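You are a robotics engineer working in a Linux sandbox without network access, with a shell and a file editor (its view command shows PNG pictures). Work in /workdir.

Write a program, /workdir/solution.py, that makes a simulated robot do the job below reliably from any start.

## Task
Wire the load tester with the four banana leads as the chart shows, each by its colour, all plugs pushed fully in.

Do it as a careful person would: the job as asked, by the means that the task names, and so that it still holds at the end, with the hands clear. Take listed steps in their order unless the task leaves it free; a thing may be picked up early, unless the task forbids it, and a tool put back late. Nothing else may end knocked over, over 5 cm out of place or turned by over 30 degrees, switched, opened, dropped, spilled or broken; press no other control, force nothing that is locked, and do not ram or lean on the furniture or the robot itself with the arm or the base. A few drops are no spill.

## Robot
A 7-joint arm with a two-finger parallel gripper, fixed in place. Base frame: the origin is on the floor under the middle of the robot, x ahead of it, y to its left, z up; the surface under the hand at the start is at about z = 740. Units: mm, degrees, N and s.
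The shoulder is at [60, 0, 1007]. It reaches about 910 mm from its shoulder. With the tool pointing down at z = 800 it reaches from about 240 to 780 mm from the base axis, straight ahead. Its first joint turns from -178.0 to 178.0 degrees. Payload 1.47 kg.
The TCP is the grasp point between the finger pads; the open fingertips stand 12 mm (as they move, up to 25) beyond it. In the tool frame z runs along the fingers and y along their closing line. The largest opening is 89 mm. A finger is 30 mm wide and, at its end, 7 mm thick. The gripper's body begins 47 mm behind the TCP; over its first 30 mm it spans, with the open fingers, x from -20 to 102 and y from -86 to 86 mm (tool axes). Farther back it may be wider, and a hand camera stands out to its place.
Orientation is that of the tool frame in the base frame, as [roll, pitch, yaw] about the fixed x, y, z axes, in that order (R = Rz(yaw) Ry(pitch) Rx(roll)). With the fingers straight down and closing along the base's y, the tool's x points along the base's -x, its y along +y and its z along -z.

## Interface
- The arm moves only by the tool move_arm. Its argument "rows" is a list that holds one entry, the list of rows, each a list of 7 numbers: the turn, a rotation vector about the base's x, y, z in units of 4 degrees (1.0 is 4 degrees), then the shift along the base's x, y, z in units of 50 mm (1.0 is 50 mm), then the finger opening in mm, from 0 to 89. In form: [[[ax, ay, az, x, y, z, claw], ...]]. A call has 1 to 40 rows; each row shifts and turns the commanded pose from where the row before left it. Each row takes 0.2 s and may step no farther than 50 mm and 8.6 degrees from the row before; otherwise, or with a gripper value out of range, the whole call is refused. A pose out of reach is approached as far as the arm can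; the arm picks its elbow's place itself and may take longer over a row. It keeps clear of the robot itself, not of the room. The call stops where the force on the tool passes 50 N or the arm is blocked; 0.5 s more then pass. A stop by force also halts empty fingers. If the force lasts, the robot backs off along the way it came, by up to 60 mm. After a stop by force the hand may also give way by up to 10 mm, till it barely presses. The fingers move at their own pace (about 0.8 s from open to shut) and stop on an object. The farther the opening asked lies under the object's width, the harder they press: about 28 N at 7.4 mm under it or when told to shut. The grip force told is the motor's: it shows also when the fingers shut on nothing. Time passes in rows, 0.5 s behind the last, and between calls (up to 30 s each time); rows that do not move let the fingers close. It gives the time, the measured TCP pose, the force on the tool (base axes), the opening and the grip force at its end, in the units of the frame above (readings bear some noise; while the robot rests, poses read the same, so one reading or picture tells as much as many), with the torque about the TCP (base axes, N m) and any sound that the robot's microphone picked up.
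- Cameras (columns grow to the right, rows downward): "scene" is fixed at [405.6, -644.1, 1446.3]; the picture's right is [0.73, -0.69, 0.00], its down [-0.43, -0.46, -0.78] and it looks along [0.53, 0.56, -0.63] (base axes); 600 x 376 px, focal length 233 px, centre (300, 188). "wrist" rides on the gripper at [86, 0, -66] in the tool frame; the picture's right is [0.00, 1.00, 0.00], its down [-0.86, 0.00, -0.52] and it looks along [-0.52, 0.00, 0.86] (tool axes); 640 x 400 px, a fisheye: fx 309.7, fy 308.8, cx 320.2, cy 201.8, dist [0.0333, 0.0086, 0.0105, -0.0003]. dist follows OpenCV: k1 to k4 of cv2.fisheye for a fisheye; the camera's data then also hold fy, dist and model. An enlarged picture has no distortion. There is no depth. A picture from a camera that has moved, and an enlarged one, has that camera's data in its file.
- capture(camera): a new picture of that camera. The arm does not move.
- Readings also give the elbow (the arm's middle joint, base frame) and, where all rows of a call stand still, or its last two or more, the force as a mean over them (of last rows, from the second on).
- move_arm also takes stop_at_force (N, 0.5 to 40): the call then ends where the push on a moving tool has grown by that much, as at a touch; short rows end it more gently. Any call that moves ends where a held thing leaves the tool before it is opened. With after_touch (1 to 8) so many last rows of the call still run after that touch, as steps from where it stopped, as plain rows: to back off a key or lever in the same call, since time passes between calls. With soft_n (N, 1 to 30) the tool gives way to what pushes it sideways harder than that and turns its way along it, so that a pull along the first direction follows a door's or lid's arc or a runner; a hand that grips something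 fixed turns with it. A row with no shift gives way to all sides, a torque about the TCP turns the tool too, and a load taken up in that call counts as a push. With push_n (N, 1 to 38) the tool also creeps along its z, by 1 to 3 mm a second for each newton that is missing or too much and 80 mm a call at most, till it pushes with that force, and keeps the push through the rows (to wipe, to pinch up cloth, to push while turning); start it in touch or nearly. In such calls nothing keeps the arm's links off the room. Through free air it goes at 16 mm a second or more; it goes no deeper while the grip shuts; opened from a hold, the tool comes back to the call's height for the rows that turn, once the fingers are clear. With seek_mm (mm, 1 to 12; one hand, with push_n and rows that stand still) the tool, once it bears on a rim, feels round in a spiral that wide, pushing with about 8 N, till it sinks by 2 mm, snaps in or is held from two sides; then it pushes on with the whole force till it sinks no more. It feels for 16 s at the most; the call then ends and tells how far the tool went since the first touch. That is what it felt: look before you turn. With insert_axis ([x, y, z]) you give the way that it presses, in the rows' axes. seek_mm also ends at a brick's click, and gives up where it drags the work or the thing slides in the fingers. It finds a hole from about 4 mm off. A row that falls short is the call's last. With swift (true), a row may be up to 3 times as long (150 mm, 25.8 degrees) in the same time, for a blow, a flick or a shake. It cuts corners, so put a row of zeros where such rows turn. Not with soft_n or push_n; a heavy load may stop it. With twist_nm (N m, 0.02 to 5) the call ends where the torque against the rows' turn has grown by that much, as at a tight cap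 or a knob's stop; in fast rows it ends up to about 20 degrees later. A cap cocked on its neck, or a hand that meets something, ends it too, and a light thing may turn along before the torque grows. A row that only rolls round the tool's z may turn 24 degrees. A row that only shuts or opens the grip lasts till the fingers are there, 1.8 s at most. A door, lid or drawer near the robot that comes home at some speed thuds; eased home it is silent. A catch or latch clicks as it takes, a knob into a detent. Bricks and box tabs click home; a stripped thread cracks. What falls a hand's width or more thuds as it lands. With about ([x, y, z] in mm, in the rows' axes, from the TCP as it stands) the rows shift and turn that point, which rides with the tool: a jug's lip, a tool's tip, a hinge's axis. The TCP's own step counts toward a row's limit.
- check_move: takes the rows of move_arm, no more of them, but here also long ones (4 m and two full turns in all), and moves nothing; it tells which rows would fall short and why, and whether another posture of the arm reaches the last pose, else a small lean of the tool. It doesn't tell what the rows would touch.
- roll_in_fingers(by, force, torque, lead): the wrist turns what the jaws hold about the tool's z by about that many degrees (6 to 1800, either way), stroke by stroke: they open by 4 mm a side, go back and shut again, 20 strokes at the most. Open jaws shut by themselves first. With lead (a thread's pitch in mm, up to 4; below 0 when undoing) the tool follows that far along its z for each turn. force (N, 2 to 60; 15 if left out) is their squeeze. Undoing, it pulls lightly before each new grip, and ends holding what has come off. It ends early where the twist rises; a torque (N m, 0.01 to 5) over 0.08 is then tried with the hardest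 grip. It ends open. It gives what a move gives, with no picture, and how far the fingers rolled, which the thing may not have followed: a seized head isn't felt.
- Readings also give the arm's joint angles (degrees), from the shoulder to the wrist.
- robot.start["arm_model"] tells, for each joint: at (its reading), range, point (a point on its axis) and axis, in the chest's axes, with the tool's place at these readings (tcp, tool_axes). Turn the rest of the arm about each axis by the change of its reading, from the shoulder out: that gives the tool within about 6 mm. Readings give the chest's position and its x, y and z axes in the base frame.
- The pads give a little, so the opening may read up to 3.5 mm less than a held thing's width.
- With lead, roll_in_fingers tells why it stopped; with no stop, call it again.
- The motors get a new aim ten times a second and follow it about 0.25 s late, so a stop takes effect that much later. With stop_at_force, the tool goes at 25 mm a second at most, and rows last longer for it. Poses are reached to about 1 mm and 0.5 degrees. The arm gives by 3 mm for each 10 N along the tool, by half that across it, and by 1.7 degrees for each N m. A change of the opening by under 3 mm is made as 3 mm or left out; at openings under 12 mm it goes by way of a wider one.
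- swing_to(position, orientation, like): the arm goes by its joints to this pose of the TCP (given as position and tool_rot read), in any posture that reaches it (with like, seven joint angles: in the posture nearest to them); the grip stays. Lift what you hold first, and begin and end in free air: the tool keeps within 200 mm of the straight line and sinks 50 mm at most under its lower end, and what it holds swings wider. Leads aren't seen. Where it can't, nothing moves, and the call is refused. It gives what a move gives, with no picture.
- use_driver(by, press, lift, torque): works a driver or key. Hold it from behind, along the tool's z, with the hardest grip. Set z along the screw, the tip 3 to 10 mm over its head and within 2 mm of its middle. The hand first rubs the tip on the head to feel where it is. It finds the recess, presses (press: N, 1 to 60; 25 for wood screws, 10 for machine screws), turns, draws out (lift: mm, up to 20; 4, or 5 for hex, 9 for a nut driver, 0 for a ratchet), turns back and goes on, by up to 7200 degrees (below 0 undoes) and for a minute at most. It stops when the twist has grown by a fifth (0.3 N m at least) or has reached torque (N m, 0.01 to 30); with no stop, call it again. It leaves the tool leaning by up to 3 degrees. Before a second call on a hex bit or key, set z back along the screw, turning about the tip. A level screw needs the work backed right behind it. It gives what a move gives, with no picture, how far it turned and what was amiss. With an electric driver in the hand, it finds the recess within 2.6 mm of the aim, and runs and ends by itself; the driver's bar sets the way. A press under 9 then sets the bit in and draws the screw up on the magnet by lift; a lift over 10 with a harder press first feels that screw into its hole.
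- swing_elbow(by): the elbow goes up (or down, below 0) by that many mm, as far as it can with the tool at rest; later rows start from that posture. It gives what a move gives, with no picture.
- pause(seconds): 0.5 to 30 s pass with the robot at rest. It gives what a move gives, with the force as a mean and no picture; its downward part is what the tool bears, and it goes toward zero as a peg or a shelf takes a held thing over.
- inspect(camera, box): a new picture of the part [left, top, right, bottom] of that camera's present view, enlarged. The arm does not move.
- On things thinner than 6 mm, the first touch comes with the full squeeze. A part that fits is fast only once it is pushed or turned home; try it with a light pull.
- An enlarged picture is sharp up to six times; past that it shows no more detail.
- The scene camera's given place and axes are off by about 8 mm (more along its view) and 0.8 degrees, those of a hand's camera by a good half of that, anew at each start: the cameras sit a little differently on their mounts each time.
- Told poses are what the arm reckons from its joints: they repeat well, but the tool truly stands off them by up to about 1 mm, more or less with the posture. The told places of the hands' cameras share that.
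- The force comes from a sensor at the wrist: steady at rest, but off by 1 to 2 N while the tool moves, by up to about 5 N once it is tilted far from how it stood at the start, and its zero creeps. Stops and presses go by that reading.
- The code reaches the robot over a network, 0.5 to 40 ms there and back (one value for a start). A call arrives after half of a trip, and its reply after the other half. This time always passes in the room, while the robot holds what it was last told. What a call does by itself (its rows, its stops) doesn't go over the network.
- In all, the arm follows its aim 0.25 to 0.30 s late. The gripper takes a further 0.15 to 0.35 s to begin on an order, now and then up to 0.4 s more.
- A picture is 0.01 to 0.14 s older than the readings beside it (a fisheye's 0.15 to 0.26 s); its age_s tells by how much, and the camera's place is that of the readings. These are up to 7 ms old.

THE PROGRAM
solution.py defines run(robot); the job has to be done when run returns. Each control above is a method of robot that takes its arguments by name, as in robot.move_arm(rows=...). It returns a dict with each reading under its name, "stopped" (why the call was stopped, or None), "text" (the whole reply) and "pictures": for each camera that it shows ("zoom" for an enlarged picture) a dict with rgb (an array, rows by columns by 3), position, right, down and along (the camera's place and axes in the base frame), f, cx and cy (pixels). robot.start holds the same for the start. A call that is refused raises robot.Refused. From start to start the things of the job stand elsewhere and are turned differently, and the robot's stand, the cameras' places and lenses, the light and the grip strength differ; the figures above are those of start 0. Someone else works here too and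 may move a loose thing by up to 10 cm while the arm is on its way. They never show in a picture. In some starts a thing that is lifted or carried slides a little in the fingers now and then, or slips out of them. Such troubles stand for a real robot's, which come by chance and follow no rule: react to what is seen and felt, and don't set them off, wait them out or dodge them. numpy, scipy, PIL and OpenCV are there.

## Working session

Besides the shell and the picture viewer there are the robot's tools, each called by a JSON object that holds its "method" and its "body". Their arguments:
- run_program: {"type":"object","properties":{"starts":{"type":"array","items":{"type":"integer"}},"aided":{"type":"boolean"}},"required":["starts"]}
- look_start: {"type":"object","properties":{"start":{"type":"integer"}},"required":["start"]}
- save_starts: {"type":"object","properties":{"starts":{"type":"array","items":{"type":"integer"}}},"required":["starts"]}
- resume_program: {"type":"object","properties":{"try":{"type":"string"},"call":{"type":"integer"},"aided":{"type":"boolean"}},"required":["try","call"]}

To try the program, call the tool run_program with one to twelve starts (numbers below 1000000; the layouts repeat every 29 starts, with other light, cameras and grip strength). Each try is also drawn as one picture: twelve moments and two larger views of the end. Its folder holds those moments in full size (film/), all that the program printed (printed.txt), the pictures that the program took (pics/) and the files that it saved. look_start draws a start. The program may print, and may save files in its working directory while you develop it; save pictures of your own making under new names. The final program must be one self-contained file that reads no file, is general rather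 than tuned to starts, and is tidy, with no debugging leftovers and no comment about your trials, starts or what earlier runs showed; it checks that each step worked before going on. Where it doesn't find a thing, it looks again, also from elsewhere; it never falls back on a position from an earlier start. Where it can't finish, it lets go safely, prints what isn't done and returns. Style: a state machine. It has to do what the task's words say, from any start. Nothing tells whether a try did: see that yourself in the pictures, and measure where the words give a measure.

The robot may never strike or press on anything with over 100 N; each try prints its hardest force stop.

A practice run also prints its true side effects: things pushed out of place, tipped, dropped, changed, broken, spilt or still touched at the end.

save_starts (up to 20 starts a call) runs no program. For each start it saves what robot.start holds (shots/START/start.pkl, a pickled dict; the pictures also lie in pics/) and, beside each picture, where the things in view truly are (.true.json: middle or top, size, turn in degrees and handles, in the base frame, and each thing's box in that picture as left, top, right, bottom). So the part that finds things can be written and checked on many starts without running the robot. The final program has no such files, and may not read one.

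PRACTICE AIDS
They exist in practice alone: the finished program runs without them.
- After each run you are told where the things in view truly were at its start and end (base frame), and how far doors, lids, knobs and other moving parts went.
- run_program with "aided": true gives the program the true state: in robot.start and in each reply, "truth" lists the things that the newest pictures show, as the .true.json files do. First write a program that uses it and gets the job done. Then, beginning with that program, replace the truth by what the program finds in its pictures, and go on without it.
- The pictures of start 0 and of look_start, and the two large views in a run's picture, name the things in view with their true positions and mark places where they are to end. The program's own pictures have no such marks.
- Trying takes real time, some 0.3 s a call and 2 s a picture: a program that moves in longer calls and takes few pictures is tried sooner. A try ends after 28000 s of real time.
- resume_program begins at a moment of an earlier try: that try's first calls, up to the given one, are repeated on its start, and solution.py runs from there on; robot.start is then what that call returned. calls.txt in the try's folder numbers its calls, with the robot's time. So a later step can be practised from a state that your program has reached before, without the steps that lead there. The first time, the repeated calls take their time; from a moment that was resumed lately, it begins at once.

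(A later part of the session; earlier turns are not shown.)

{"method": "run_program", "body": {"starts": [67,32,74,47,39,71,64,30,34,40,43,44]}}

```text
start 67: the program ran to its end; ended at 1249 s after 869 calls; force stops 0; side effects: none; picture: runs/027_start67/film.png
truly, at the start (base frame, mm): blue banana lead middle [322.0, 201.0, 741.0]; blue banana plug middle [386.0, 308.0, 746.0], turned 138.0 degrees; blue banana plug middle [428.0, 269.0, 746.0], turned 134.0 degrees; red banana lead middle [427.0, 236.0, 744.0]; red banana plug middle [482.0, 341.0, 746.0], turned 136.0 degrees; red banana plug middle [533.0, 314.0, 746.0], turned 135.0 degrees; black banana lead middle [515.0, 154.0, 743.0]; black banana plug middle [576.0, 263.0, 746.0], turned 139.0 degrees; black banana plug middle [615.0, 229.0, 746.0], turned 139.0 degrees; yellow banana lead middle [576.0, 88.0, 743.0]; yellow banana plug middle [673.0, 167.0, 746.0], turned 117.0 degrees; yellow banana plug middle [696.0, 121.0, 746.0], turned 117.0 degrees; blue capacitor middle [281.0, 557.0, 772.0], turned 135.0 degrees; orange terminal plug middle [240.0, 516.0, 759.0], turned 135.0 degrees; brass thumb nut middle [186.0, 433.0, 752.0], turned 135.0 degrees; blue capacitor middle [324.0, 600.0, 772.0], turned 135.0 degrees
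truly, at the end (base frame, mm): blue banana lead middle [609.0, 146.0, 764.0]; blue banana plug middle [713.0, 212.0, 780.0], turned -45.0 degrees; blue banana plug middle [674.0, 251.0, 780.0], turned -45.0 degrees; red banana lead middle [443.0, 312.0, 760.0]; red banana plug middle [512.0, 413.0, 780.0], turned 135.0 degrees; red banana plug middle [550.0, 374.0, 780.0], turned 135.0 degrees; black banana lead middle [474.0, 302.0, 763.0]; black banana plug middle [469.0, 456.0, 780.0], turned 135.0 degrees; black banana plug middle [632.0, 293.0, 780.0], turned 135.0 degrees; yellow banana lead middle [591.0, 187.0, 760.0]; yellow banana plug middle [593.0, 332.0, 780.0], turned 135.0 degrees; yellow banana plug middle [755.0, 169.0, 780.0], turned 135.0 degrees; wiring chart middle [749.0, 447.0, 873.0], turned -46.0 degrees
All eight plugs are fully in.

start 32: the program ran to its end; ended at 2118 s after 1381 calls; force stops 0; side effects: none; picture: runs/027_start32/film.png
truly, at the start (base frame, mm): blue banana lead middle [334.0, 279.0, 743.0]; blue banana plug middle [355.0, 399.0, 746.0], turned 157.0 degrees; blue banana plug middle [406.0, 385.0, 746.0], turned 152.0 degrees; red banana lead middle [376.0, 220.0, 744.0]; red banana plug middle [470.0, 302.0, 746.0], turned 124.0 degrees; red banana plug middle [492.0, 264.0, 746.0], turned 121.0 degrees; black banana lead middle [444.0, 171.0, 743.0]; black banana plug middle [540.0, 251.0, 746.0], turned 118.0 degrees; black banana plug middle [564.0, 205.0, 746.0], turned 118.0 degrees; yellow banana lead middle [514.0, 76.0, 743.0]; yellow banana plug middle [604.0, 163.0, 746.0], turned 122.0 degrees; yellow banana plug middle [632.0, 118.0, 746.0], turned 122.0 degrees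; brass thumb nut middle [115.0, 433.0, 752.0], turned 135.0 degrees
truly, at the end (base frame, mm): blue banana lead middle [539.0, 145.0, 762.0]; blue banana plug middle [642.0, 212.0, 780.0], turned -45.0 degrees; blue banana plug middle [603.0, 251.0, 780.0], turned -45.0 degrees; red banana lead middle [344.0, 313.0, 752.0]; red banana plug middle [452.0, 319.0, 748.0], turned -46.0 degrees; red banana plug middle [441.0, 413.0, 780.0], turned -45.0 degrees; black banana lead middle [409.0, 297.0, 761.0]; black banana plug middle [398.0, 455.0, 780.0], turned 135.0 degrees; black banana plug middle [561.0, 293.0, 780.0], turned 135.0 degrees; yellow banana lead middle [527.0, 175.0, 766.0]; yellow banana plug middle [522.0, 332.0, 780.0], turned 135.0 degrees; yellow banana plug middle [685.0, 169.0, 780.0], turned 135.0 degrees; wiring chart middle [640.0, 483.0, 873.0], turned -45.0 degrees
Not done: the red plug for socket 3 from the left is not plugged in.

start 74: the program ran to its end; ended at 687 s after 477 calls; force stops 0; side effects: none; picture: runs/027_start74/film.png
truly, at the start (base frame, mm): blue banana lead middle [433.0, 262.0, 743.0]; blue banana plug middle [459.0, 384.0, 746.0], turned 156.0 degrees; blue banana plug middle [507.0, 363.0, 746.0], turned 156.0 degrees; red banana lead middle [502.0, 148.0, 743.0]; red banana plug middle [557.0, 260.0, 746.0], turned 142.0 degrees; red banana plug middle [598.0, 228.0, 746.0], turned 142.0 degrees; black banana lead middle [599.0, 94.0, 743.0]; black banana plug middle [654.0, 207.0, 746.0], turned 142.0 degrees; black banana plug middle [695.0, 175.0, 746.0], turned 142.0 degrees; yellow banana lead middle [720.0, -40.0, 743.0]; yellow banana plug middle [739.0, 84.0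, 746.0], turned 159.0 degrees; yellow banana plug middle [788.0, 66.0, 746.0], turned 159.0 degrees
truly, at the end (base frame, mm): blue banana lead middle [696.0, 94.0, 760.0]; blue banana plug middle [710.0, 215.0, 780.0], turned 135.0 degrees; blue banana plug middle [748.0, 176.0, 780.0], turned 135.0 degrees; red banana lead middle [482.0, 273.0, 759.0]; red banana plug middle [547.0, 378.0, 780.0], turned 135.0 degrees; red banana plug middle [586.0, 339.0, 780.0], turned 135.0 degrees; black banana lead middle [510.0, 264.0, 764.0]; black banana plug middle [505.0, 420.0, 780.0], turned 135.0 degrees; black banana plug middle [667.0, 258.0, 780.0], turned 135.0 degrees; yellow banana lead middle [646.0, 152.0, 768.0]; yellow banana plug middle [791.0, 134.0, 780.0], turned 135.0 degrees; yellow banana plug middle [628.0, 297.0, 780.0], turned 134.0 degrees; wiring chart middle [793.0, 410.0, 873.0], turned -45.0 degrees
All eight plugs are fully in.

start 47: the program ran to its end; ended at 644 s after 437 calls; force stops 0; side effects: none; picture: runs/027_start47/film.png
truly, at the start (base frame, mm): blue banana lead middle [359.0, 400.0, 743.0]; blue banana plug middle [373.0, 523.0, 746.0], turned 161.0 degrees; blue banana plug middle [424.0, 508.0, 746.0], turned 157.0 degrees; red banana lead middle [389.0, 378.0, 745.0]; red banana plug middle [468.0, 480.0, 746.0], turned 133.0 degrees; red banana plug middle [495.0, 436.0, 746.0], turned 133.0 degrees; black banana lead middle [418.0, 268.0, 743.0]; black banana plug middle [516.0, 344.0, 746.0], turned 116.0 degrees; black banana plug middle [539.0, 298.0, 746.0], turned 116.0 degrees; yellow banana lead middle [603.0, 143.0, 743.0]; yellow banana plug middle [659.0, 255.0, 746.0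], turned 141.0 degrees; yellow banana plug middle [700.0, 222.0, 746.0], turned 141.0 degrees; brass thumb nut middle [151.0, 540.0, 752.0], turned 135.0 degrees; orange terminal plug middle [205.0, 622.0, 759.0], turned 135.0 degrees; brass thumb nut middle [108.0, 582.0, 752.0], turned 135.0 degrees; blue capacitor middle [246.0, 663.0, 772.0], turned 135.0 degrees
truly, at the end (base frame, mm): blue banana lead middle [583.0, 249.0, 772.0]; blue banana plug middle [639.0, 357.0, 780.0], turned 135.0 degrees; blue banana plug middle [678.0, 318.0, 780.0], turned -45.0 degrees; red banana lead middle [413.0, 419.0, 763.0]; red banana plug middle [476.0, 519.0, 780.0], turned -45.0 degrees; red banana plug middle [515.0, 480.0, 780.0], turned -45.0 degrees; black banana lead middle [439.0, 406.0, 764.0]; black banana plug middle [434.0, 562.0, 780.0], turned 135.0 degrees; black banana plug middle [596.0, 399.0, 780.0], turned 135.0 degrees; yellow banana lead middle [563.0, 283.0, 762.0]; yellow banana plug middle [558.0, 438.0, 780.0], turned 135.0 degrees; yellow banana plug middle [720.0, 275.0, 780.0], turned 135.0 degrees; wiring chart middle [706.0, 561.0, 873.0], turned -46.0 degrees
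All eight plugs are fully in.

start 39: the program ran to its end; ended at 786 s after 539 calls; force stops 0; side effects: none; picture: runs/027_start39/film.png
truly, at the start (base frame, mm): blue banana lead middle [299.0, 340.0, 743.0]; blue banana plug middle [396.0, 419.0, 746.0], turned 117.0 degrees; blue banana plug middle [419.0, 372.0, 746.0], turned 117.0 degrees; red banana lead middle [355.0, 272.0, 743.0]; red banana plug middle [467.0, 327.0, 746.0], turned 104.0 degrees; red banana plug middle [480.0, 277.0, 746.0], turned 104.0 degrees; black banana lead middle [486.0, 145.0, 745.0]; black banana plug middle [539.0, 239.0, 746.0], turned 134.0 degrees; black banana plug middle [565.0, 252.0, 746.0], turned 147.0 degrees; yellow banana lead middle [505.0, 117.0, 743.0]; yellow banana plug middle [613.0, 188.0, 746.0], turned 108.0 degrees; yellow banana plug middle [625.0, 130.0, 746.0], turned 115.0 degrees; blue capacitor middle [246.0, 593.0, 772.0], turned 135.0 degrees; orange terminal plug middle [205.0, 552.0, 759.0], turned 135.0 degrees; brass thumb nut middle [151.0, 469.0, 752.0], turned 135.0 degrees; blue capacitor middle [289.0, 635.0, 772.0], turned 135.0 degrees
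truly, at the end (base frame, mm): blue banana lead middle [579.0, 181.0, 770.0]; blue banana plug middle [639.0, 286.0, 780.0], turned 135.0 degrees; blue banana plug middle [678.0, 247.0, 780.0], turned -47.0 degrees; red banana lead middle [405.0, 350.0, 760.0]; red banana plug middle [476.0, 449.0, 780.0], turned 135.0 degrees; red banana plug middle [515.0, 410.0, 780.0], turned 135.0 degrees; black banana lead middle [439.0, 335.0, 763.0]; black banana plug middle [434.0, 491.0, 780.0], turned 135.0 degrees; black banana plug middle [596.0, 328.0, 780.0], turned 135.0 degrees; yellow banana lead middle [563.0, 211.0, 761.0]; yellow banana plug middle [558.0, 367.0, 780.0], turned 135.0 degrees; yellow banana plug middle [720.0, 205.0, 780.0], turned 135.0 degrees; wiring chart middle [700.0, 504.0, 873.0], turned -45.0 degrees
All eight plugs are fully in.

start 71: the program ran to its end; ended at 930 s after 576 calls; force stops 0; side effects: none; picture: runs/027_start71/film.png
truly, at the start (base frame, mm): blue banana lead middle [264.0, 344.0, 745.0]; blue banana plug middle [295.0, 466.0, 746.0], turned 153.0 degrees; blue banana plug middle [342.0, 442.0, 746.0], turned 152.0 degrees; red banana lead middle [325.0, 287.0, 744.0]; red banana plug middle [420.0, 359.0, 746.0], turned 116.0 degrees; red banana plug middle [451.0, 321.0, 746.0], turned 112.0 degrees; black banana lead middle [428.0, 156.0, 743.0]; black banana plug middle [499.0, 258.0, 746.0], turned 133.0 degrees; black banana plug middle [534.0, 220.0, 746.0], turned 133.0 degrees; yellow banana lead middle [561.0, 66.0, 743.0]; yellow banana plug middle [625.0, 174.0, 746.0], turned 137.0 degrees; yellow banana plug middle [663.0, 139.0, 746.0], turned 137.0 degrees; red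 scrap tray middle [660.0, -47.0, 755.0], turned -45.0 degrees; orange relay middle [766.0, -132.0, 831.0], turned 135.0 degrees; clear cover middle [801.0, -168.0, 848.0], turned -45.0 degrees; voltage stabiliser middle [801.0, -168.0, 779.0], turned -45.0 degrees
truly, at the end (base frame, mm): blue banana lead middle [542.0, 167.0, 766.0]; blue banana plug middle [568.0, 286.0, 780.0], turned 136.0 degrees; blue banana plug middle [607.0, 247.0, 780.0], turned 134.0 degrees; red banana lead middle [336.0, 349.0, 760.0]; red banana plug middle [405.0, 449.0, 780.0], turned 135.0 degrees; red banana plug middle [444.0, 410.0, 780.0], turned 135.0 degrees; black banana lead middle [368.0, 335.0, 763.0]; black banana plug middle [363.0, 491.0, 780.0], turned 135.0 degrees; black banana plug middle [526.0, 328.0, 780.0], turned 135.0 degrees; yellow banana lead middle [505.0, 224.0, 771.0]; yellow banana plug middle [649.0, 205.0, 780.0], turned 135.0 degrees; yellow banana plug middle [487.0, 367.0, 780.0], turned 135.0 degrees; wiring chart middle [653.0, 476.0, 873.0], turned -45.0 degrees
All eight plugs are fully in.

start 64: the program ran to its end; ended at 783 s after 542 calls; force stops 0; side effects: none; picture: runs/027_start64/film.png
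truly, at the start (base frame, mm): blue banana lead middle [323.0, 355.0, 743.0]; blue banana plug middle [401.0, 452.0, 746.0], turned 129.0 degrees; blue banana plug middle [434.0, 412.0, 746.0], turned 129.0 degrees; red banana lead middle [430.0, 228.0, 743.0]; red banana plug middle [477.0, 344.0, 746.0], turned 146.0 degrees; red banana plug middle [521.0, 315.0, 746.0], turned 146.0 degrees; black banana lead middle [506.0, 190.0, 743.0]; black banana plug middle [566.0, 300.0, 746.0], turned 139.0 degrees; black banana plug middle [605.0, 265.0, 746.0], turned 139.0 degrees; yellow banana lead middle [484.0, 111.0, 744.0]; yellow banana plug middle [591.0, 174.0, 746.0], turned 115.0 degrees; yellow banana plug middle [607.0, 128.0, 746.0], turned 108.0 degrees
truly, at the end (base frame, mm): blue banana lead middle [578.0, 182.0, 771.0]; blue banana plug middle [639.0, 286.0, 780.0], turned 135.0 degrees; blue banana plug middle [678.0, 247.0, 780.0], turned -46.0 degrees; red banana lead middle [407.0, 348.0, 760.0]; red banana plug middle [476.0, 449.0, 780.0], turned 135.0 degrees; red banana plug middle [515.0, 410.0, 780.0], turned 135.0 degrees; black banana lead middle [440.0, 334.0, 763.0]; black banana plug middle [434.0, 491.0, 780.0], turned 135.0 degrees; black banana plug middle [596.0, 328.0, 780.0], turned 135.0 degrees; yellow banana lead middle [563.0, 211.0, 761.0]; yellow banana plug middle [558.0, 367.0, 780.0], turned 135.0 degrees; yellow banana plug middle [720.0, 205.0, 780.0], turned 135.0 degrees; wiring chart middle [715.0, 486.0, 873.0], turned -45.0 degrees
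All eight plugs are fully in.

start 30: the program ran to its end; ended at 620 s after 422 calls; force stops 0; side effects: none; picture: runs/027_start30/film.png
truly, at the start (base frame, mm): blue banana lead middle [392.0, 200.0, 743.0]; blue banana plug middle [415.0, 323.0, 746.0], turned 158.0 degrees; blue banana plug middle [463.0, 303.0, 746.0], turned 158.0 degrees; red banana lead middle [479.0, 96.0, 743.0]; red banana plug middle [515.0, 216.0, 746.0], turned 151.0 degrees; red banana plug middle [561.0, 192.0, 746.0], turned 151.0 degrees; black banana lead middle [568.0, 39.0, 743.0]; black banana plug middle [621.0, 152.0, 746.0], turned 143.0 degrees; black banana plug middle [662.0, 121.0, 746.0], turned 143.0 degrees; yellow banana lead middle [664.0, -35.0, 743.0]; yellow banana plug middle [725.0, 74.0, 746.0], turned 139.0 degrees; yellow banana plug middle [764.0, 39.0, 746.0], turned 139.0 degrees; red scrap tray middle [766.0, -153.0, 755.0], turned -45.0 degrees
truly, at the end (base frame, mm): blue banana lead middle [603.0, 88.0, 770.0]; blue banana plug middle [674.0, 180.0, 780.0], turned 135.0 degrees; blue banana plug middle [713.0, 141.0, 780.0], turned -46.0 degrees; red banana lead middle [442.0, 242.0, 760.0]; red banana plug middle [512.0, 343.0, 780.0], turned 135.0 degrees; red banana plug middle [550.0, 304.0, 780.0], turned 135.0 degrees; black banana lead middle [475.0, 229.0, 764.0]; black banana plug middle [469.0, 385.0, 780.0], turned 135.0 degrees; black banana plug middle [632.0, 222.0, 780.0], turned 135.0 degrees; yellow banana lead middle [610.0, 111.0, 769.0]; yellow banana plug middle [755.0, 99.0, 780.0], turned 135.0 degrees; yellow banana plug middle [593.0, 261.0, 780.0], turned 135.0 degrees; wiring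 chart middle [754.0, 376.0, 873.0], turned -44.0 degrees
All eight plugs are fully in.

start 34: the program ran to its end; ended at 666 s after 447 calls; force stops 0; side effects: none; picture: runs/027_start34/film.png
truly, at the start (base frame, mm): blue banana lead middle [346.0, -22.0, 744.0]; blue banana plug middle [465.0, 37.0, 746.0], turned 111.0 degrees; blue banana plug middle [462.0, -17.0, 746.0], turned 103.0 degrees; red banana lead middle [377.0, -67.0, 743.0]; red banana plug middle [503.0, -76.0, 746.0], turned 73.0 degrees; red banana plug middle [485.0, -124.0, 746.0], turned 83.0 degrees; black banana lead middle [357.0, -241.0, 743.0]; black banana plug middle [480.0, -220.0, 746.0], turned 88.0 degrees; black banana plug middle [478.0, -272.0, 746.0], turned 88.0 degrees; yellow banana lead middle [343.0, -363.0, 743.0]; yellow banana plug middle [458.0, -312.0, 746.0], turned 102.0 degrees; yellow banana plug middle [468.0, -363.0, 746.0], turned 102.0 degrees; red scrap tray middle [383.0, -550.0, 755.0], turned -90.0 degrees; wiring chart middle [744.0, -180.0, 873.0], turned -90.0 degrees
truly, at the end (base frame, mm): blue banana lead middle [440.0, -287.0, 769.0]; blue banana plug middle [554.0, -249.0, 780.0], turned 90.0 degrees; blue banana plug middle [554.0, -304.0, 780.0], turned -90.0 degrees; red banana lead middle [434.0, -41.0, 760.0]; red banana plug middle [554.0, -19.0, 780.0], turned 90.0 degrees; red banana plug middle [554.0, -74.0, 780.0], turned 90.0 degrees; black banana lead middle [447.0, -74.0, 764.0]; black banana plug middle [554.0, 41.0, 780.0], turned 90.0 degrees; black banana plug middle [554.0, -189.0, 780.0], turned 90.0 degrees; yellow banana lead middle [448.0, -248.0, 762.0]; yellow banana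 plug middle [554.0, -134.0, 780.0], turned 90.0 degrees; yellow banana plug middle [554.0, -364.0, 780.0], turned 90.0 degrees; wiring chart middle [744.0, -180.0, 873.0], turned -90.0 degrees
All eight plugs are fully in.

start 40: the program ran to its end; ended at 663 s after 447 calls; force stops 0; side effects: none; picture: runs/027_start40/film.png
truly, at the start (base frame, mm): blue banana lead middle [257.0, 274.0, 743.0]; blue banana plug middle [270.0, 399.0, 746.0], turned 162.0 degrees; blue banana plug middle [319.0, 382.0, 746.0], turned 162.0 degrees; red banana lead middle [378.0, 247.0, 743.0]; red banana plug middle [436.0, 357.0, 746.0], turned 141.0 degrees; red banana plug middle [476.0, 325.0, 746.0], turned 141.0 degrees; black banana lead middle [394.0, 169.0, 743.0]; black banana plug middle [478.0, 261.0, 746.0], turned 125.0 degrees; black banana plug middle [508.0, 219.0, 746.0], turned 125.0 degrees; yellow banana lead middle [538.0, 38.0, 743.0]; yellow banana plug middle [583.0, 154.0, 746.0], turned 147.0 degrees; yellow banana plug middle [627.0, 126.0, 746.0], turned 147.0 degrees; wiring chart middle [645.0, 486.0, 873.0], turned -45.0 degrees
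truly, at the end (base frame, mm): blue banana lead middle [512.0, 179.0, 771.0]; blue banana plug middle [568.0, 286.0, 780.0], turned 135.0 degrees; blue banana plug middle [607.0, 247.0, 780.0], turned -45.0 degrees; red banana lead middle [347.0, 338.0, 760.0]; red banana plug middle [406.0, 449.0, 780.0], turned 135.0 degrees; red banana plug middle [444.0, 410.0, 780.0], turned 135.0 degrees; black banana lead middle [368.0, 335.0, 764.0]; black banana plug middle [363.0, 491.0, 780.0], turned 135.0 degrees; black banana plug middle [526.0, 328.0, 780.0], turned 135.0 degrees; yellow banana lead middle [492.0, 212.0, 762.0]; yellow banana plug middle [487.0, 367.0, 780.0], turned 135.0 degrees; yellow banana plug middle [649.0, 205.0, 780.0], turned 135.0 degrees; wiring chart middle [645.0, 486.0, 873.0], turned -45.0 degrees
All eight plugs are fully in.

start 43: the program ran to its end; ended at 655 s after 446 calls; force stops 0; side effects: none; picture: runs/027_start43/film.png
truly, at the start (base frame, mm): blue banana lead middle [337.0, 283.0, 743.0]; blue banana plug middle [418.0, 378.0, 746.0], turned 127.0 degrees; blue banana plug middle [450.0, 336.0, 746.0], turned 127.0 degrees; red banana lead middle [403.0, 145.0, 743.0]; red banana plug middle [467.0, 253.0, 746.0], turned 138.0 degrees; red banana plug middle [505.0, 218.0, 746.0], turned 138.0 degrees; black banana lead middle [509.0, 79.0, 743.0]; black banana plug middle [575.0, 184.0, 746.0], turned 136.0 degrees; black banana plug middle [613.0, 148.0, 746.0], turned 136.0 degrees; yellow banana lead middle [567.0, -14.0, 743.0]; yellow banana plug middle [625.0, 97.0, 746.0], turned 140.0 degrees; yellow banana plug middle [665.0, 64.0, 746.0], turned 140.0 degrees; blue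 capacitor middle [246.0, 522.0, 772.0], turned 135.0 degrees; brass thumb nut middle [151.0, 398.0, 752.0], turned 135.0 degrees; orange terminal plug middle [205.0, 481.0, 759.0], turned 135.0 degrees; blue capacitor middle [289.0, 564.0, 772.0], turned 135.0 degrees
truly, at the end (base frame, mm): blue banana lead middle [580.0, 110.0, 771.0]; blue banana plug middle [639.0, 215.0, 780.0], turned 135.0 degrees; blue banana plug middle [678.0, 176.0, 780.0], turned -45.0 degrees; red banana lead middle [406.0, 278.0, 760.0]; red banana plug middle [476.0, 378.0, 780.0], turned 135.0 degrees; red banana plug middle [515.0, 339.0, 780.0], turned 135.0 degrees; black banana lead middle [439.0, 264.0, 764.0]; black banana plug middle [434.0, 420.0, 780.0], turned 135.0 degrees; black banana plug middle [596.0, 258.0, 780.0], turned 135.0 degrees; yellow banana lead middle [563.0, 141.0, 762.0]; yellow banana plug middle [558.0, 297.0, 780.0], turned 135.0 degrees; yellow banana plug middle [720.0, 134.0, 780.0], turned 135.0 degrees; wiring chart middle [715.0, 416.0, 873.0], turned -45.0 degrees
All eight plugs are fully in.

start 44: the program ran to its end; ended at 628 s after 421 calls; force stops 0; side effects: none; picture: runs/027_start44/film.png
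truly, at the start (base frame, mm): blue banana lead middle [294.0, 389.0, 743.0]; blue banana plug middle [379.0, 480.0, 746.0], turned 125.0 degrees; blue banana plug middle [409.0, 437.0, 746.0], turned 125.0 degrees; red banana lead middle [342.0, 323.0, 743.0]; red banana plug middle [452.0, 384.0, 746.0], turned 107.0 degrees; red banana plug middle [467.0, 334.0, 746.0], turned 107.0 degrees; black banana lead middle [506.0, 140.0, 743.0]; black banana plug middle [532.0, 262.0, 746.0], turned 156.0 degrees; black banana plug middle [580.0, 241.0, 746.0], turned 156.0 degrees; yellow banana lead middle [607.0, 92.0, 743.0]; yellow banana plug middle [689.0, 187.0, 746.0], turned 127.0 degrees; yellow banana plug middle [720.0, 145.0, 746.0], turned 127.0 degrees
truly, at the end (base frame, mm): blue banana lead middle [575.0, 185.0, 772.0]; blue banana plug middle [639.0, 286.0, 780.0], turned 135.0 degrees; blue banana plug middle [678.0, 247.0, 780.0], turned -45.0 degrees; red banana lead middle [412.0, 342.0, 761.0]; red banana plug middle [476.0, 449.0, 780.0], turned 135.0 degrees; red banana plug middle [515.0, 410.0, 780.0], turned 135.0 degrees; black banana lead middle [440.0, 335.0, 760.0]; black banana plug middle [434.0, 491.0, 780.0], turned 135.0 degrees; black banana plug middle [596.0, 328.0, 780.0], turned 135.0 degrees; yellow banana lead middle [563.0, 212.0, 762.0]; yellow banana plug middle [558.0, 367.0, 780.0], turned 135.0 degrees; yellow banana plug middle [720.0, 205.0, 780.0], turned 135.0 degrees; wiring chart middle [712.0, 487.0, 873.0], turned -44.0 degrees
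All eight plugs are fully in.
```

```bash
cd /workdir; python3 sm.py runs/027_start32 | cut -c1-260; cat seq2.py
```

```text
--- 027_start32
red(-67,44)-11° s-0.4 SET DOWN -80 60 0 aside 
red(-79,1)-14° s-0.1 SET DOWN -95 25 0 aside 
bla(-54,-42)-17° s-0.1 SET DOWN -80 -5 0 aside 
yel(-84,-201)-13° s-0.3 SET DOWN -95 -220 0 aside 
bla(-69,-92)-17° s-0.2 SET DOWN -80 -45 0 aside 
yel(-71,-150)-13° s-0.3 SET DOWN -80 -185 0 aside 
blu(-80,194)22° s-0.3 h[-0.6 0.1 1]0.9 h[0.2 -0.3 -0]0.9 h[-0.2 -0.1 -0]0.9 h[-0.0 0.6 1]0.9 SET DOWN -80 -90 0 
blu(-68,-95)-29° s-0.2 h[-0.7 -0.0 1]0.92 h[0.3 -0.2 -0]0.92 h[-0.1 0.4 -0]0.92 h[-0.2 -0.3 0]0.92 SET DOWN -80 -90 0 
blu(-54,127)37° s-0.4 SET DOWN -155 45 0 aside 
red(-78,43)18° s-0.4 h[-0.0 0.1 1]0.93 h[-0.7 -0.1 0]0.93 h[0.2 -0.0 -0]0.94 h[-0.2 0.1 1]0.93 SET DOWN -80 145 0 
blu(-110,87)24° sw(33,15) s3.3 SET DOWN -80 65 0 aside 
blu(-69,67)8° sw(9,21) s-0.5 SET DOWN -95 45 20 aside 
red(-66,134)44° s-0.4 h[-0.6 0.0 0]0.91 h[0.2 -0.2 0]0.92 h[0.1 0.2 0]0.89 h[0.4 0.2 -0]0.89 SET DOWN -80 145 0 
blu(-79,-90)-23° s-0.4 h[-0.7 0.1 1]0.92 h[0.4 0.2 -0]0.92 f1.1 snap >6 home 16.9 20 
blu(-79,70)26° TOW@-205.0(-220,-67) by144>(-201.,-225.) s-0.5 TOW width 2.9 
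blu(-143,-26)74° sw(5,-39) s3.6 TAUT SET DOWN -125 -80 0 
red(-88,14)45° sw(-6,23) s3.3 SET DOWN -95 60 0 aside 
bla(-78,-10)-22° sw(0,0) s-0.4 SET DOWN -95 25 0 aside 
bla(-70,-51)3° sw(0,0) s-0.2 SET DOWN -80 -10 0 aside 
blu(-200,11)87° sw(-29,-10) s2.7 SET DOWN -170 -55 0 
blu(-162,-40)75° s-0.4 h[-0.7 0.3 1]0.91 h[0.1 0.0 -0]0.93 f1.1 snap >5 home 17.2 22 
red(-94,65)33° s-0.4 h[-0.2 0.3 2]0.93 h[-0.3 -0.1 -1]0.93 h[-0.0 -0.1 0]0.93 h[-0.5 -0.0 -0]0.93 SET DOWN -80 140 0 
red(-38,-73)-18° TOW@-35.0(-71,-62) by45>(-116.,-55.) s-0.2 TOW width 11.6 FAILED red 19.6 
red(-67,146)24° s-0.3 h[-0.8 0.0 1]0.94 h[0.3 0.1 -0]0.93 h[-0.7 0.2 -0]0.93 h[0.3 -0.3 1]0.93 SET DOWN -80 140 0 
bla(-68,-9)3° s-0.3 h[-1.1 0.2 1]0.9 h[0.1 -0.1 -0]0.92 f1.0 snap >4 home 17.0 22 
bla(-49,38)-1° s-0.3 h[-1.6 -0.0 0]0.88 h[-0.4 0.2 -0]0.92 f1.5 snap >0 home 17.1 21 
yel(-69,-185)-7° s-0.2 h[-1.9 0.1 1]0.82 h[0.6 -0.0 -0]0.86 f1.3 snap >3 home 17.2 22 
yel(-102,-217)-48° s-0.1 h[-0.8 0.0 0]0.94 h[0.0 0.2 -0]0.94 h[0.6 -0.2 1]0.93 h[-0.6 0.1 -1]0.93 SET DOWN -80 -205 0 
yel(-70,-211)-35° s-0.5 h[0.8 0.2 -2]0.91 h[-0.1 -0.0 -0]0.94 f2.3 snap >7 home 17.0 19 
red(-78,-70)-9° TOW@-125.0(-189,-20) by128>(-256.,5.) s-0.2 TOW width 3.6 
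red(-86,128)14° s-0.3 h[-0.5 0.3 1]0.94 h[-0.5 -0.5 -0]0.93 h[0.9 0.1 1]0.91 h[-0.3 0.1 -0]0.92 SET DOWN -80 145 0 
red(-68,145)0° s-0.3 h[-0.9 0.1 0]0.92 h[-0.1 -0.1 0]0.92 h[-0.2 0.0 -0]0.93 h[0.9 0.2 1]0.93 SET DOWN -80 145 0 
red(-69,144)0° TOW@-125.0(-193,133) by45>(-241.,135.) s-0.3 TOW width 2.9 FAILED red 19.6 
red(-116,141)-3° sw(-2,-32) s3.4 SET DOWN -125 115 0 
red(-114,114)-1° s-0.3 h[-1.4 0.3 1]0.93 h[0.3 -0.5 0]0.93 h[0.1 0.1 0]0.93 h[0.1 0.1 -0]0.92 SET DOWN -95 130 0 
red(-83,131)0° s-0.4 h[-0.7 0.0 1]0.93 h[-0.0 0.3 0]0.93 h[0.0 -0.2 -0]0.94 h[-0.3 -0.0 0]0.91 SET DOWN -95 130 0 
red(-83,130)-1° s-0.4 h[-0.7 0.4 2]0.94 h[-0.2 -0.3 0]0.93 h[0.2 0.1 -1]0.93 h[0.1 -0.2 1]0.9 SET DOWN -95 130 0 
red(-84,129)-1° TOW@-115.0(-198,121) by45>(-246.,120.) s-0.1 TOW width 2.3 FAILED red 20.4 
red(-131,124)-3° sw(-0,-4) s2.6 TAUT SET DOWN -140 85 0 TAUT 
red(-129,122)3° sw(0,-4) s2.3 TAUT SET DOWN -140 85 0 TAUT 
red(-127,116)4° sw(0,-4) s2.5 TAUT SET DOWN -140 80 0 
red(-131,80)-1° s-0.3 h[-0.9 0.1 1]0.93 h[-0.0 0.1 0]0.94 h[-0.4 -0.1 -0]0.91 h[0.2 0.1 0]0.93 SET DOWN -140 75 0 
red(-126,74)-3° s-0.3 h[-1.9 0.0 0]0.92 h[0.0 -0.1 0]0.94 f1.8 snap >1 home 16.8 20 
red(-142,-60)-46° TOW@-45.0(-173,-27) by64>(-236.,-5.) s-0.3 TOW width 3.2 
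red(-208,-46)-69° o40 s-1.4 h[2.1 -0.1 11]0.92 SET DOWN -80 70 0 
red(-66,70)3° s-0.2 h[-0.3 0.2 8]0.91 h[-0.4 0.1 -0]0.77 h[0.1 -0.5 -0]0.8 h[0.0 0.5 0]0.76 SET DOWN -80 70 0 
red(-67,70)2° TOW@-35.0(-102,68) by45>(-146.,60.) s-0.1 TOW width 12.0 FAILED red 19.6 
red(-88,28)-32° o27 sw(20,18) s-0.4 h[0.3 0.2 10]0.95 SET DOWN -80 70 0 
red(-67,69)0° s-0.2 h[-0.4 0.3 8]0.92 h[-0.1 -0.3 0]0.77 h[-0.4 0.4 -0]0.79 h[0.4 -0.1 0]0.77 SET DOWN -80 70 0 
red(-66,69)0° s-0.4 h[-0.9 0.2 8]0.88 h[0.0 -0.1 -0]0.73 h[-0.2 0.2 0]0.77 h[0.6 -0.3 0]0.74 SET DOWN -80 70 0 
seats 0:0.0/-0.5 1:-1.0/0.0 3:0.25/1.25 4:0.75/0.25 5:0.0/0.75 6:1.25/0.5 7:0.5/1.0
from dev import *
import sys
r=sys.argv[1];t,mount=fit_of(r)
F=[f for f in overviews(r) if np.linalg.norm((t.local(np.array(json.load(open(f[:-4]+'.json'))['position']))[:2]-t.local(np.array(json.load(open(overviews(r)[0][:-4]+'.json'))['position']))[:2]))<10] if False else None
O=overviews(r);P=[np.array(json.load(open(f[:-4]+'.json'))['position']) for f in O]
F=[f for f,p in zip(O,P) if np.linalg.norm(p-P[0])<10];print(len(F))
v0,v1=map(int,sys.argv[2].split(','));ims=[]
for k in map(int,sys.argv[3:]):
    m=TableMap(View(pic(F[k]),mount),t,(-290,v0),(40,v1),1.0)
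    im=(255*(np.clip(m.rgb[::-1,::-1,::-1],0,255)/255)**.8).astype(np.uint8).copy()
    cv2.putText(im,str(k),(5,320),0,.6,(255,255,255),1);ims.append(im)
cv2.imwrite('v/x.png',tile(ims,max(1,1400//(v1-v0))))
```

```bash
cd /workdir && grep -E "FIT|ALIGN|^lean" runs/027_start32/log.txt | cut -c1-150 | awk 'NR<40 || NR>150'; cat src/b_tester.py; cat src/d_held.py
```

```text
FIT [544.299, 324.241, 45.311, 740.045] [0.138, 0.392, 0.17, 0.011, -4.087, 8.503] 0.04
FIT [544.756, 324.518, 45.143, 740.164] [0.147, 0.341, 0.246, 0.032, -3.585, 8.935] 0.1
FIT [549.443, 319.994, 45.152, 740.169] [0.157, 0.315, 0.239, -6.311, -3.436, 8.888] 0.15
FIT [549.404, 319.87, 45.186, 740.167] [0.154, 0.3, 0.224, -6.253, -3.55, 8.938] 0.16
ALIGN 5 tip [-17.4 -88.1 780.1] hole [  0.  -87.3 780. ] 0.26 felt z 779.9 hold [-10.3   0.1  22.5]
lean 4.2 front 10.5
ALIGN 5 tip [-15.2 -88.6 779.4] hole [ -0.  -87.4 780.1] 0.3 felt z 779.9 hold [-10.5  -0.2  22.5]
lean 4.6 front 10.6
ALIGN 5 tip [-19.  -87.5 779.6] hole [  0.  -87.6 780.3] 0.18 felt z 779.9 hold [-10.2  -0.3  22.6]
lean 4.9 front 10.4
ALIGN 5 tip [-16.  -87.3 779.6] hole [  0.  -87.1 780.1] 0.27 felt z 779.9 hold [-10.2   0.2  22.5]
lean 4.4 front 10.4
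ALIGN 5 tip [-17.2 -88.3 779.9] hole [  0.  -87.5 780. ] 0.0 felt z 780.0 hold [-11.1  -0.   22.4]
lean 4.0 front 11.2
ALIGN 5 tip [-13.7 -87.7 778.8] hole [  0.  -87.2 780.4] 0.22 felt z 780.0 hold [-11.4  -0.2  22.5]
lean 4.3 front 11.6
ALIGN 5 tip [-18.3 -87.6 779.1] hole [ -0.  -91.1 777.9] 0.2 felt z 780.0 hold [-11.3   0.2  22.5]
lean 4.6 front 11.5
ALIGN 5 tip [-15.7 -88.2 779.4] hole [  0.  -87.5 780. ] 0.0 felt z 780.0 hold [-11.1  -0.1  22.4]
lean 4.3 front 11.3
ALIGN 1 tip [-17.1 143.4 779.7] hole [ -0.  142.5 779.8] 0.0 felt z 779.8 hold [-11.6   0.1  22.7]
lean 4.6 front 11.7
ALIGN 1 tip [-15.4 142.9 779.4] hole [  0.  138.8 779.5] 0.19 felt z 779.8 hold [-10.9   0.1  22.6]
lean 4.3 front 11.0
ALIGN 1 tip [-19.3 143.  779.5] hole [ -0.  142.5 779.8] 0.0 felt z 779.8 hold [-11.1   0.   22.7]
lean 4.7 front 11.3
ALIGN 1 tip [-15.9 142.9 780. ] hole [  0.  138.8 779.9] 0.2 felt z 779.8 hold [-10.9   0.2  22.6]
lean 4.1 front 11.1
ALIGN 1 tip [-17.9 143.1 780.5] hole [ -0.  142.8 780.2] 0.24 felt z 779.8 hold [-10.4   0.   22.7]
lean 4.5 front 10.5
ALIGN 1 tip [-15.4 142.4 780.6] hole [ -0.  142.6 780.5] 0.5 felt z 779.8 hold [-10.6  -0.2  22.7]
lean 4.3 front 10.8
ALIGN 1 tip [-19.2 142.8 780.4] hole [  0.  139.3 778.4] 0.19 felt z 779.8 hold [-10.7  -0.   22.6]
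lean 4.0 front 10.8
ALIGN 1 tip [-16.7 143.1 780.1] hole [ -0.  142.5 779.8] 0.0 felt z 779.8 hold [-11.1   0.2  22.7]
lean 4.1 front 11.3
ALIGN 6 tip [ -17.4 -142.3  780. ] hole [   0.  -142.3  779.9] 0.35 felt z 779.8 hold [-10.3   0.1  22.5]
lean 4.0 front 10.4
ALIGN 6 tip [ -14.2 -142.8  779.8] hole [   0.  -142.2  780.2] 0.64 felt z 779.8 hold [-10.7   0.4  22.5]
ALIGN 2 tip [-14.3  88.1 779. ] hole [ -0.   86.1 778.7] 0.12 felt z 780.0 hold [-10.4   0.   21.1]
lean -3.0 front 10.3
ALIGN 2 tip [-18.7  88.1 779.1] hole [ -0.   87.5 780. ] 0.0 felt z 780.0 hold [-10.    0.4  21.1]
lean -2.7 front 9.9
ALIGN 2 tip [-15.2  88.  778.9] hole [ -0.   88.9 778.1] 0.12 felt z 780.0 hold [-10.4   0.2  21.1]
lean -2.8 front 10.4
ALIGN 2 tip [-18.4  88.4 785.6] hole [ -0.   87.5 779.8] 0.0 felt z 779.8 hold [-11.1   0.2  21.1]
lean -3.4 front 11.0
ALIGN 2 tip [-15.   87.4 779.4] hole [ -0.   87.5 777.9] 0.11 felt z 779.8 hold [-11.1   0.   21.1]
lean -3.4 front 11.0
ALIGN 2 tip [-19.7  88.4 779.8] hole [ -0.   87.5 779.8] 0.0 felt z 779.8 hold [-10.9   0.3  21.1]
lean -3.4 front 10.8
ALIGN 2 tip [-15.9  87.9 779.5] hole [ -0.   89.4 776.6] 0.12 felt z 779.8 hold [-11.5  -0.   21.1]
lean -3.6 front 11.4


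# ---------------------------------------------------------------- seeing the tester and its chart

def module_colours(view):
    """How blue, white, grey and green each pixel is, like the modules from left to right."""
    level = np.log(cv2.GaussianBlur(view.rgb.astype(np.float32), (0, 0), 0.8) + 4)
    tint = level - level.mean(2, keepdims=True)
    tint -= np.median(tint.reshape(-1, 3), 0)
    light = level.mean(2) - np.percentile(level.mean(2), 75)
    red, green, blue = np.moveaxis(tint, 2, 0)
    plain = ramp(np.linalg.norm(tint, axis=2), 0.3, 0.2)
    return np.dstack([ramp(blue - red, 0.3, 0.55) * ramp(blue - green, 0.1, 0.2),
                      plain * ramp(light, -0.15, 0.05),
                      plain * ramp(light, -0.3, -0.5) * ramp(light, -1.5, -1.2),
                      ramp(green - red, 0.15, 0.3) * ramp(green - blue, 0.1, 0.2)]).astype(np.float32)


def tester_guesses(views, cell=6.0):
    """Rough places of the row of coloured modules, the likeliest first."""
    x, y = np.meshgrid(np.arange(-600, 1150, cell), np.arange(-1100, 1100, cell))
    tops = np.dstack([x, y, np.full_like(x, TABLE_Z + TESTER_HEIGHT)])
    colours, count = np.zeros((*x.shape, 4), np.float32), np.zeros(x.shape, np.float32)
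    for view in views:
        shown = view.shows(tops)
        if view.on_hand:
            fingers = (view.rgb.max(2) < 50) & (np.arange(len(view.rgb)) > view.centre[1] + 30)[:, None]
            fingers = ndimage.binary_dilation(ndimage.binary_opening(fingers, np.ones((9, 9))), iterations=3)
            shown &= view.sample(tops, fingers.astype(np.float32)) < 0.5
        colours += view.sample(tops, module_colours(view)) * shown[..., None]
        count += shown
    colours /= np.maximum(count, 1)[..., None]
    dy, dx = np.mgrid[-41:42, -41:42] * cell
    bearing = np.degrees(np.arctan2(y, x))
    found = []
    for heading in np.arange(-180.0, 180.0, 4.0):
        cos, sin = direction(heading)
        score = (np.abs(wrap(bearing - heading)) < 75).astype(np.float32)
        for k, middle in enumerate(MODULE_V):
            top = (np.abs(dy * cos - dx * sin - middle) < 56) & (np.abs(dx * cos + dy * sin - 40) < 40)
            score *= 0.05 + cv2.filter2D(colours[..., k], -1, top / top.sum(), borderType=cv2.BORDER_CONSTANT)
        best = np.unravel_index(score.argmax(), score.shape)
        found.append((score[best], Tester(x[best], y[best], heading)))
    guesses = []
    for _, tester in sorted(found, key=lambda item: -item[0]):
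        if all(np.linalg.norm(tester.origin - other.origin) > 80 or abs(wrap(tester.heading - other.heading)) > 25
               for other in guesses):
            guesses.append(tester)
    return guesses


def match_red_sockets(view, rough):
    """The tester placed so that its four red sockets fall on red dots of the picture, or None."""
    level = np.log(view.rgb.astype(np.float32) + 8)
    redness = level[..., 0] - level[..., 1:].max(2)
    dots = cv2.GaussianBlur(redness, (0, 0), 3) - cv2.GaussianBlur(redness, (0, 0), 9)
    du, dv = np.meshgrid(np.arange(-50, 51, 2.0), np.arange(-50, 51, 2.0))
    best, found = 0.12, None
    for heading in rough.heading + np.arange(-10, 10.1, 0.5):
        tester = Tester(*rough.origin[:2], heading)
        seen = np.array([view.sample(tester.world(du, dv + SOCKET_V[i], TABLE_Z + SOCKET_HEIGHT), dots)
                         for i in RED_SOCKETS])
        score = np.maximum(seen, 0).prod(0) ** 0.25
        at = np.unravel_index(score.argmax(), score.shape)
        if score[at] > best:
            best, found = score[at], Tester(*tester.world(du[at], dv[at], 0.0)[:2], heading)
    trace("red sockets", best)
    return found


def find_socket(view, tester, guess, reach, radius=11.0):
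    """The middle of the rings on the panel near `guess`, and how round they are (0 to 1)."""
    cell = radius / 36
    span = np.arange(-int((reach + radius) / cell), int((reach + radius) / cell) + 1) * cell
    patch = view.sample(guess + span[None, :, None] * tester.axes[:, 1] + span[:, None, None] * UP)
    patch -= patch.mean((0, 1))
    rings = np.hypot(*np.mgrid[-36:37, -36:37]) / 2

    def total(image, kernel):
        return cv2.filter2D(image, -1, kernel.astype(np.float32))[36:-36, 36:-36]

    weights = [np.maximum(0, 1 - np.abs(rings - k)) for k in range(18)]
    disc = sum(weights)
    level = (total(patch, disc) ** 2).sum(2) / disc.sum()
    by_rings = sum((total(patch, ring) ** 2).sum(2) / ring.sum() for ring in weights) - level
    roundness = by_rings / (total(patch ** 2, disc).sum(2) - level + 30 * disc.sum())
    row, column = np.unravel_index(roundness.argmax(), roundness.shape)
    if not (0 < row < len(roundness) - 1 and 0 < column < len(roundness) - 1):
        return guess, 0.0

    def peak(line, i):
        return span[36 + i] + cell * (line[i - 1] - line[i + 1]) / (2 * (line[i - 1] - 2 * line[i] + line[i + 1]))

    middle = guess + peak(roundness[row], column) * tester.axes[:, 1] + peak(roundness[:, column], row) * UP
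    return middle, float(roundness[row, column])


def sight_sockets(view, tester, reach=20):
    """(picture, socket, pixel) for each socket that the view shows clearly."""
    sightings = []
    for index in range(len(SOCKET_V)):
        guess = tester.socket(index)
        if view.shows(guess + 12 * np.vstack([np.eye(3), -np.eye(3)])).all():
            middle, roundness = find_socket(view, tester, guess, reach)
            trace("  socket", index, tester.local(middle).round(1), round(roundness, 2))
            if roundness > 0.55:
                sightings.append((view.picture, index, view.pixels(middle)))
    return sightings


def adjust(sightings, tester):
    """Fits the tester's place and the camera's mount to all sightings; also gives the usual miss in pixels."""
    def misses(values):
        placed = Tester(*values[:4])
        errors = [View(picture, values[4:]).pixels(placed.socket(index)) - pixel
                  for picture, index, pixel in sightings]
        return np.r_[np.ravel(errors) / 0.5, (values[3] - TABLE_Z) / 0.4, values[4:7] / 0.5, values[7:] / [4, 4, 7]]
    guess = np.r_[tester.origin[:2], tester.heading, tester.table, np.zeros(6)]
    fit = least_squares(misses, guess, loss="soft_l1", f_scale=2.0)
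    return Tester(*fit.x[:4]), fit.x[4:], 0.5 * np.median(np.abs(fit.fun[:-7]))


def colour_shares(relative, dark=0.5):
    """How much each pixel looks like each lead, from its colour relative to a neutral background."""
    level = np.log(relative + 0.04)
    red, green, blue = np.moveaxis(level, -1, 0)
    shares = {"red": ramp(red - green, 0.45, 0.85),
              "yellow": ramp(green - blue, 0.5, 0.85) * ramp(red - green, 0.6, 0.4),
              "blue": ramp(blue - red, 0.5, 0.85) * ramp(blue - green, 0.2, 0.4)}
    shares["black"] = ramp(relative.max(-1) - dark, 0.08, -0.08) * (1 - np.maximum.reduce(list(shares.values())))
    return shares


def read_wiring(view, tester):
    """The lead colour of each socket, or None. Each wire drops from its terminal, so a line across all
    eight of them meets the colours in the order of the sockets."""
    v, rise = np.meshgrid(np.arange(290, -290, -0.5), np.arange(100, 250, 1.0))
    board = view.sample(tester.world(80 + 0.55 * rise, v, tester.table + rise))
    paper = np.percentile(board[:, 300:-300].reshape(-1, 3), 70, axis=0)
    relative = board / paper
    shares = np.array([colour_shares(relative)[colour] for colour in COLOURS])
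    readings = Counter()
    for row in range(len(board)):
        marks, _ = ndimage.label(relative[row].min(1) < 0.62)
        wires = []
        for (span,) in ndimage.find_objects(marks):
            share = shares[:, row, span].mean(1)
            if 5 <= span.stop - span.start <= 20 and share.max() > 0.3:
                wires.append(COLOURS[share.argmax()])
        if sorted(wires) == sorted(COLOURS * 2):
            readings[tuple(wires)] += 1
    trace("chart", readings)
    wiring, rows = (readings.most_common(1) or [(None, 0)])[0]
    return wiring if rows >= 4 and rows > 0.7 * sum(readings.values()) else None


# ---------------------------------------------------------------- seeing the plug in the fingers

def plug_edges():
    """Edges of a plug that show from above and behind, as points (along, across, up) just inside and outside."""
    inner, outer, weights = [], [], []

    def add(along, radius, around, weight, axial=0.0):
        along, radius, around = np.broadcast_arrays(along, radius, np.radians(around))
        for side in (-1, 1):
            for points, grow in ((inner, -0.35), (outer, 0.35)):
                reach = radius + grow
                points.extend(np.c_[along + grow * axial, side * reach * np.sin(around), reach * np.cos(around)])
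            weights.extend([weight / len(along) / 2] * len(along))

    add(np.linspace(21.5, 25.5, 4), 2.0, 90.0, 1.0)
    add(np.array([28.2, 28.1, 27.3]), np.array([0.9, 1.0, 1.5]), np.array([15.0, 50.0, 65.0]), 1.5, axial=1.0)
    add(10.3, PLUG_RADIUS, np.linspace(8, 56, 5), 2.0)
    add(-19.0, PLUG_RADIUS, np.linspace(8, 56, 5), 1.0)
    add(-19.3, 5.8, np.linspace(122, 138, 3), 1.0)
    add(np.linspace(-27.5, -25, 3), np.linspace(2.7, 3.1, 3), 100.0, 0.7)
    add(BOOT_END, 2.55, np.linspace(112, 128, 2), 0.5)
    return np.array(inner), np.array(outer), np.array(weights) / sum(weights)


@dataclass
class Hold:
    """A plug in the fingers: its middle and its axes (along, across, up) in the tool frame."""
    middle: np.ndarray
    axes: np.ndarray

    def tip(self):
        return self.middle + PIN_TIP * self.axes[:, 0]

    def fit_to_plug_in(self):
        """Whether the hand need not lean much, and the fingers hold enough of the body yet stay off the panel."""
        lean = np.degrees(np.arcsin(self.axes[2, 0]))
        ahead = (self.middle - [0, 0, 20]) @ self.axes[:, 0]
        trace("lean", round(lean, 1), "front", round(ahead, 1))
        return -5 < lean < 19 and 5.5 < ahead < 24

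    def moved(self, slide, side, pitch):
        """The hold after the plug slid along its axis and tipped its pin up about the fingers' middle."""
        pivot = self.middle - self.axes[:, 0] * self.middle[0] / self.axes[0, 0]
        axes = self.axes @ turn("y", -pitch)
        return Hold(pivot + axes @ (self.axes.T @ (self.middle - pivot) + [slide, side, 0.0]), axes)


def fit_hold(view, position, axes, expected):
    """How the plug sits in the fingers, and how well its edges were seen (0 to 1)."""
    inner, outer, weights = plug_edges()
    image = cv2.GaussianBlur(np.sqrt(view.rgb.astype(np.float32)), (0, 0), 1.5)

    def clarity(changes):
        holds = [expected.moved(*change) for change in changes]
        middles = position + np.array([hold.middle for hold in holds]) @ axes.T
        frames = np.array([hold.axes.T for hold in holds]) @ axes.T
        inside, outside = (view.sample(middles[:, None] + points @ frames, image) for points in (inner, outer))
        return np.tanh(np.linalg.norm(inside - outside, axis=2) / 2.5) @ weights

    def merit(changes):
        changes = np.atleast_2d(changes)
        return clarity(changes) - 0.005 * np.abs(changes[:, 0]) - 0.004 * np.abs(changes[:, 2])

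    grid = np.array(list(itertools.product(np.arange(-12, 12.1, 0.75), np.arange(-2.5, 2.6, 0.5),
                                           np.arange(-15, 15.1, 1.5))))
    start = grid[merit(grid).argmax()]
    fit = minimize(lambda change: -merit(change)[0], start, method="Nelder-Mead",
                   options={"initial_simplex": np.vstack([start, start + np.diag([0.5, 0.3, 1.0])]),
                            "xatol": 0.03, "fatol": 1e-4})
    trace("hold slide/side/pitch", fit.x.round(2), clarity([fit.x])[0].round(2))
    return expected.moved(*fit.x), clarity([fit.x])[0]
```

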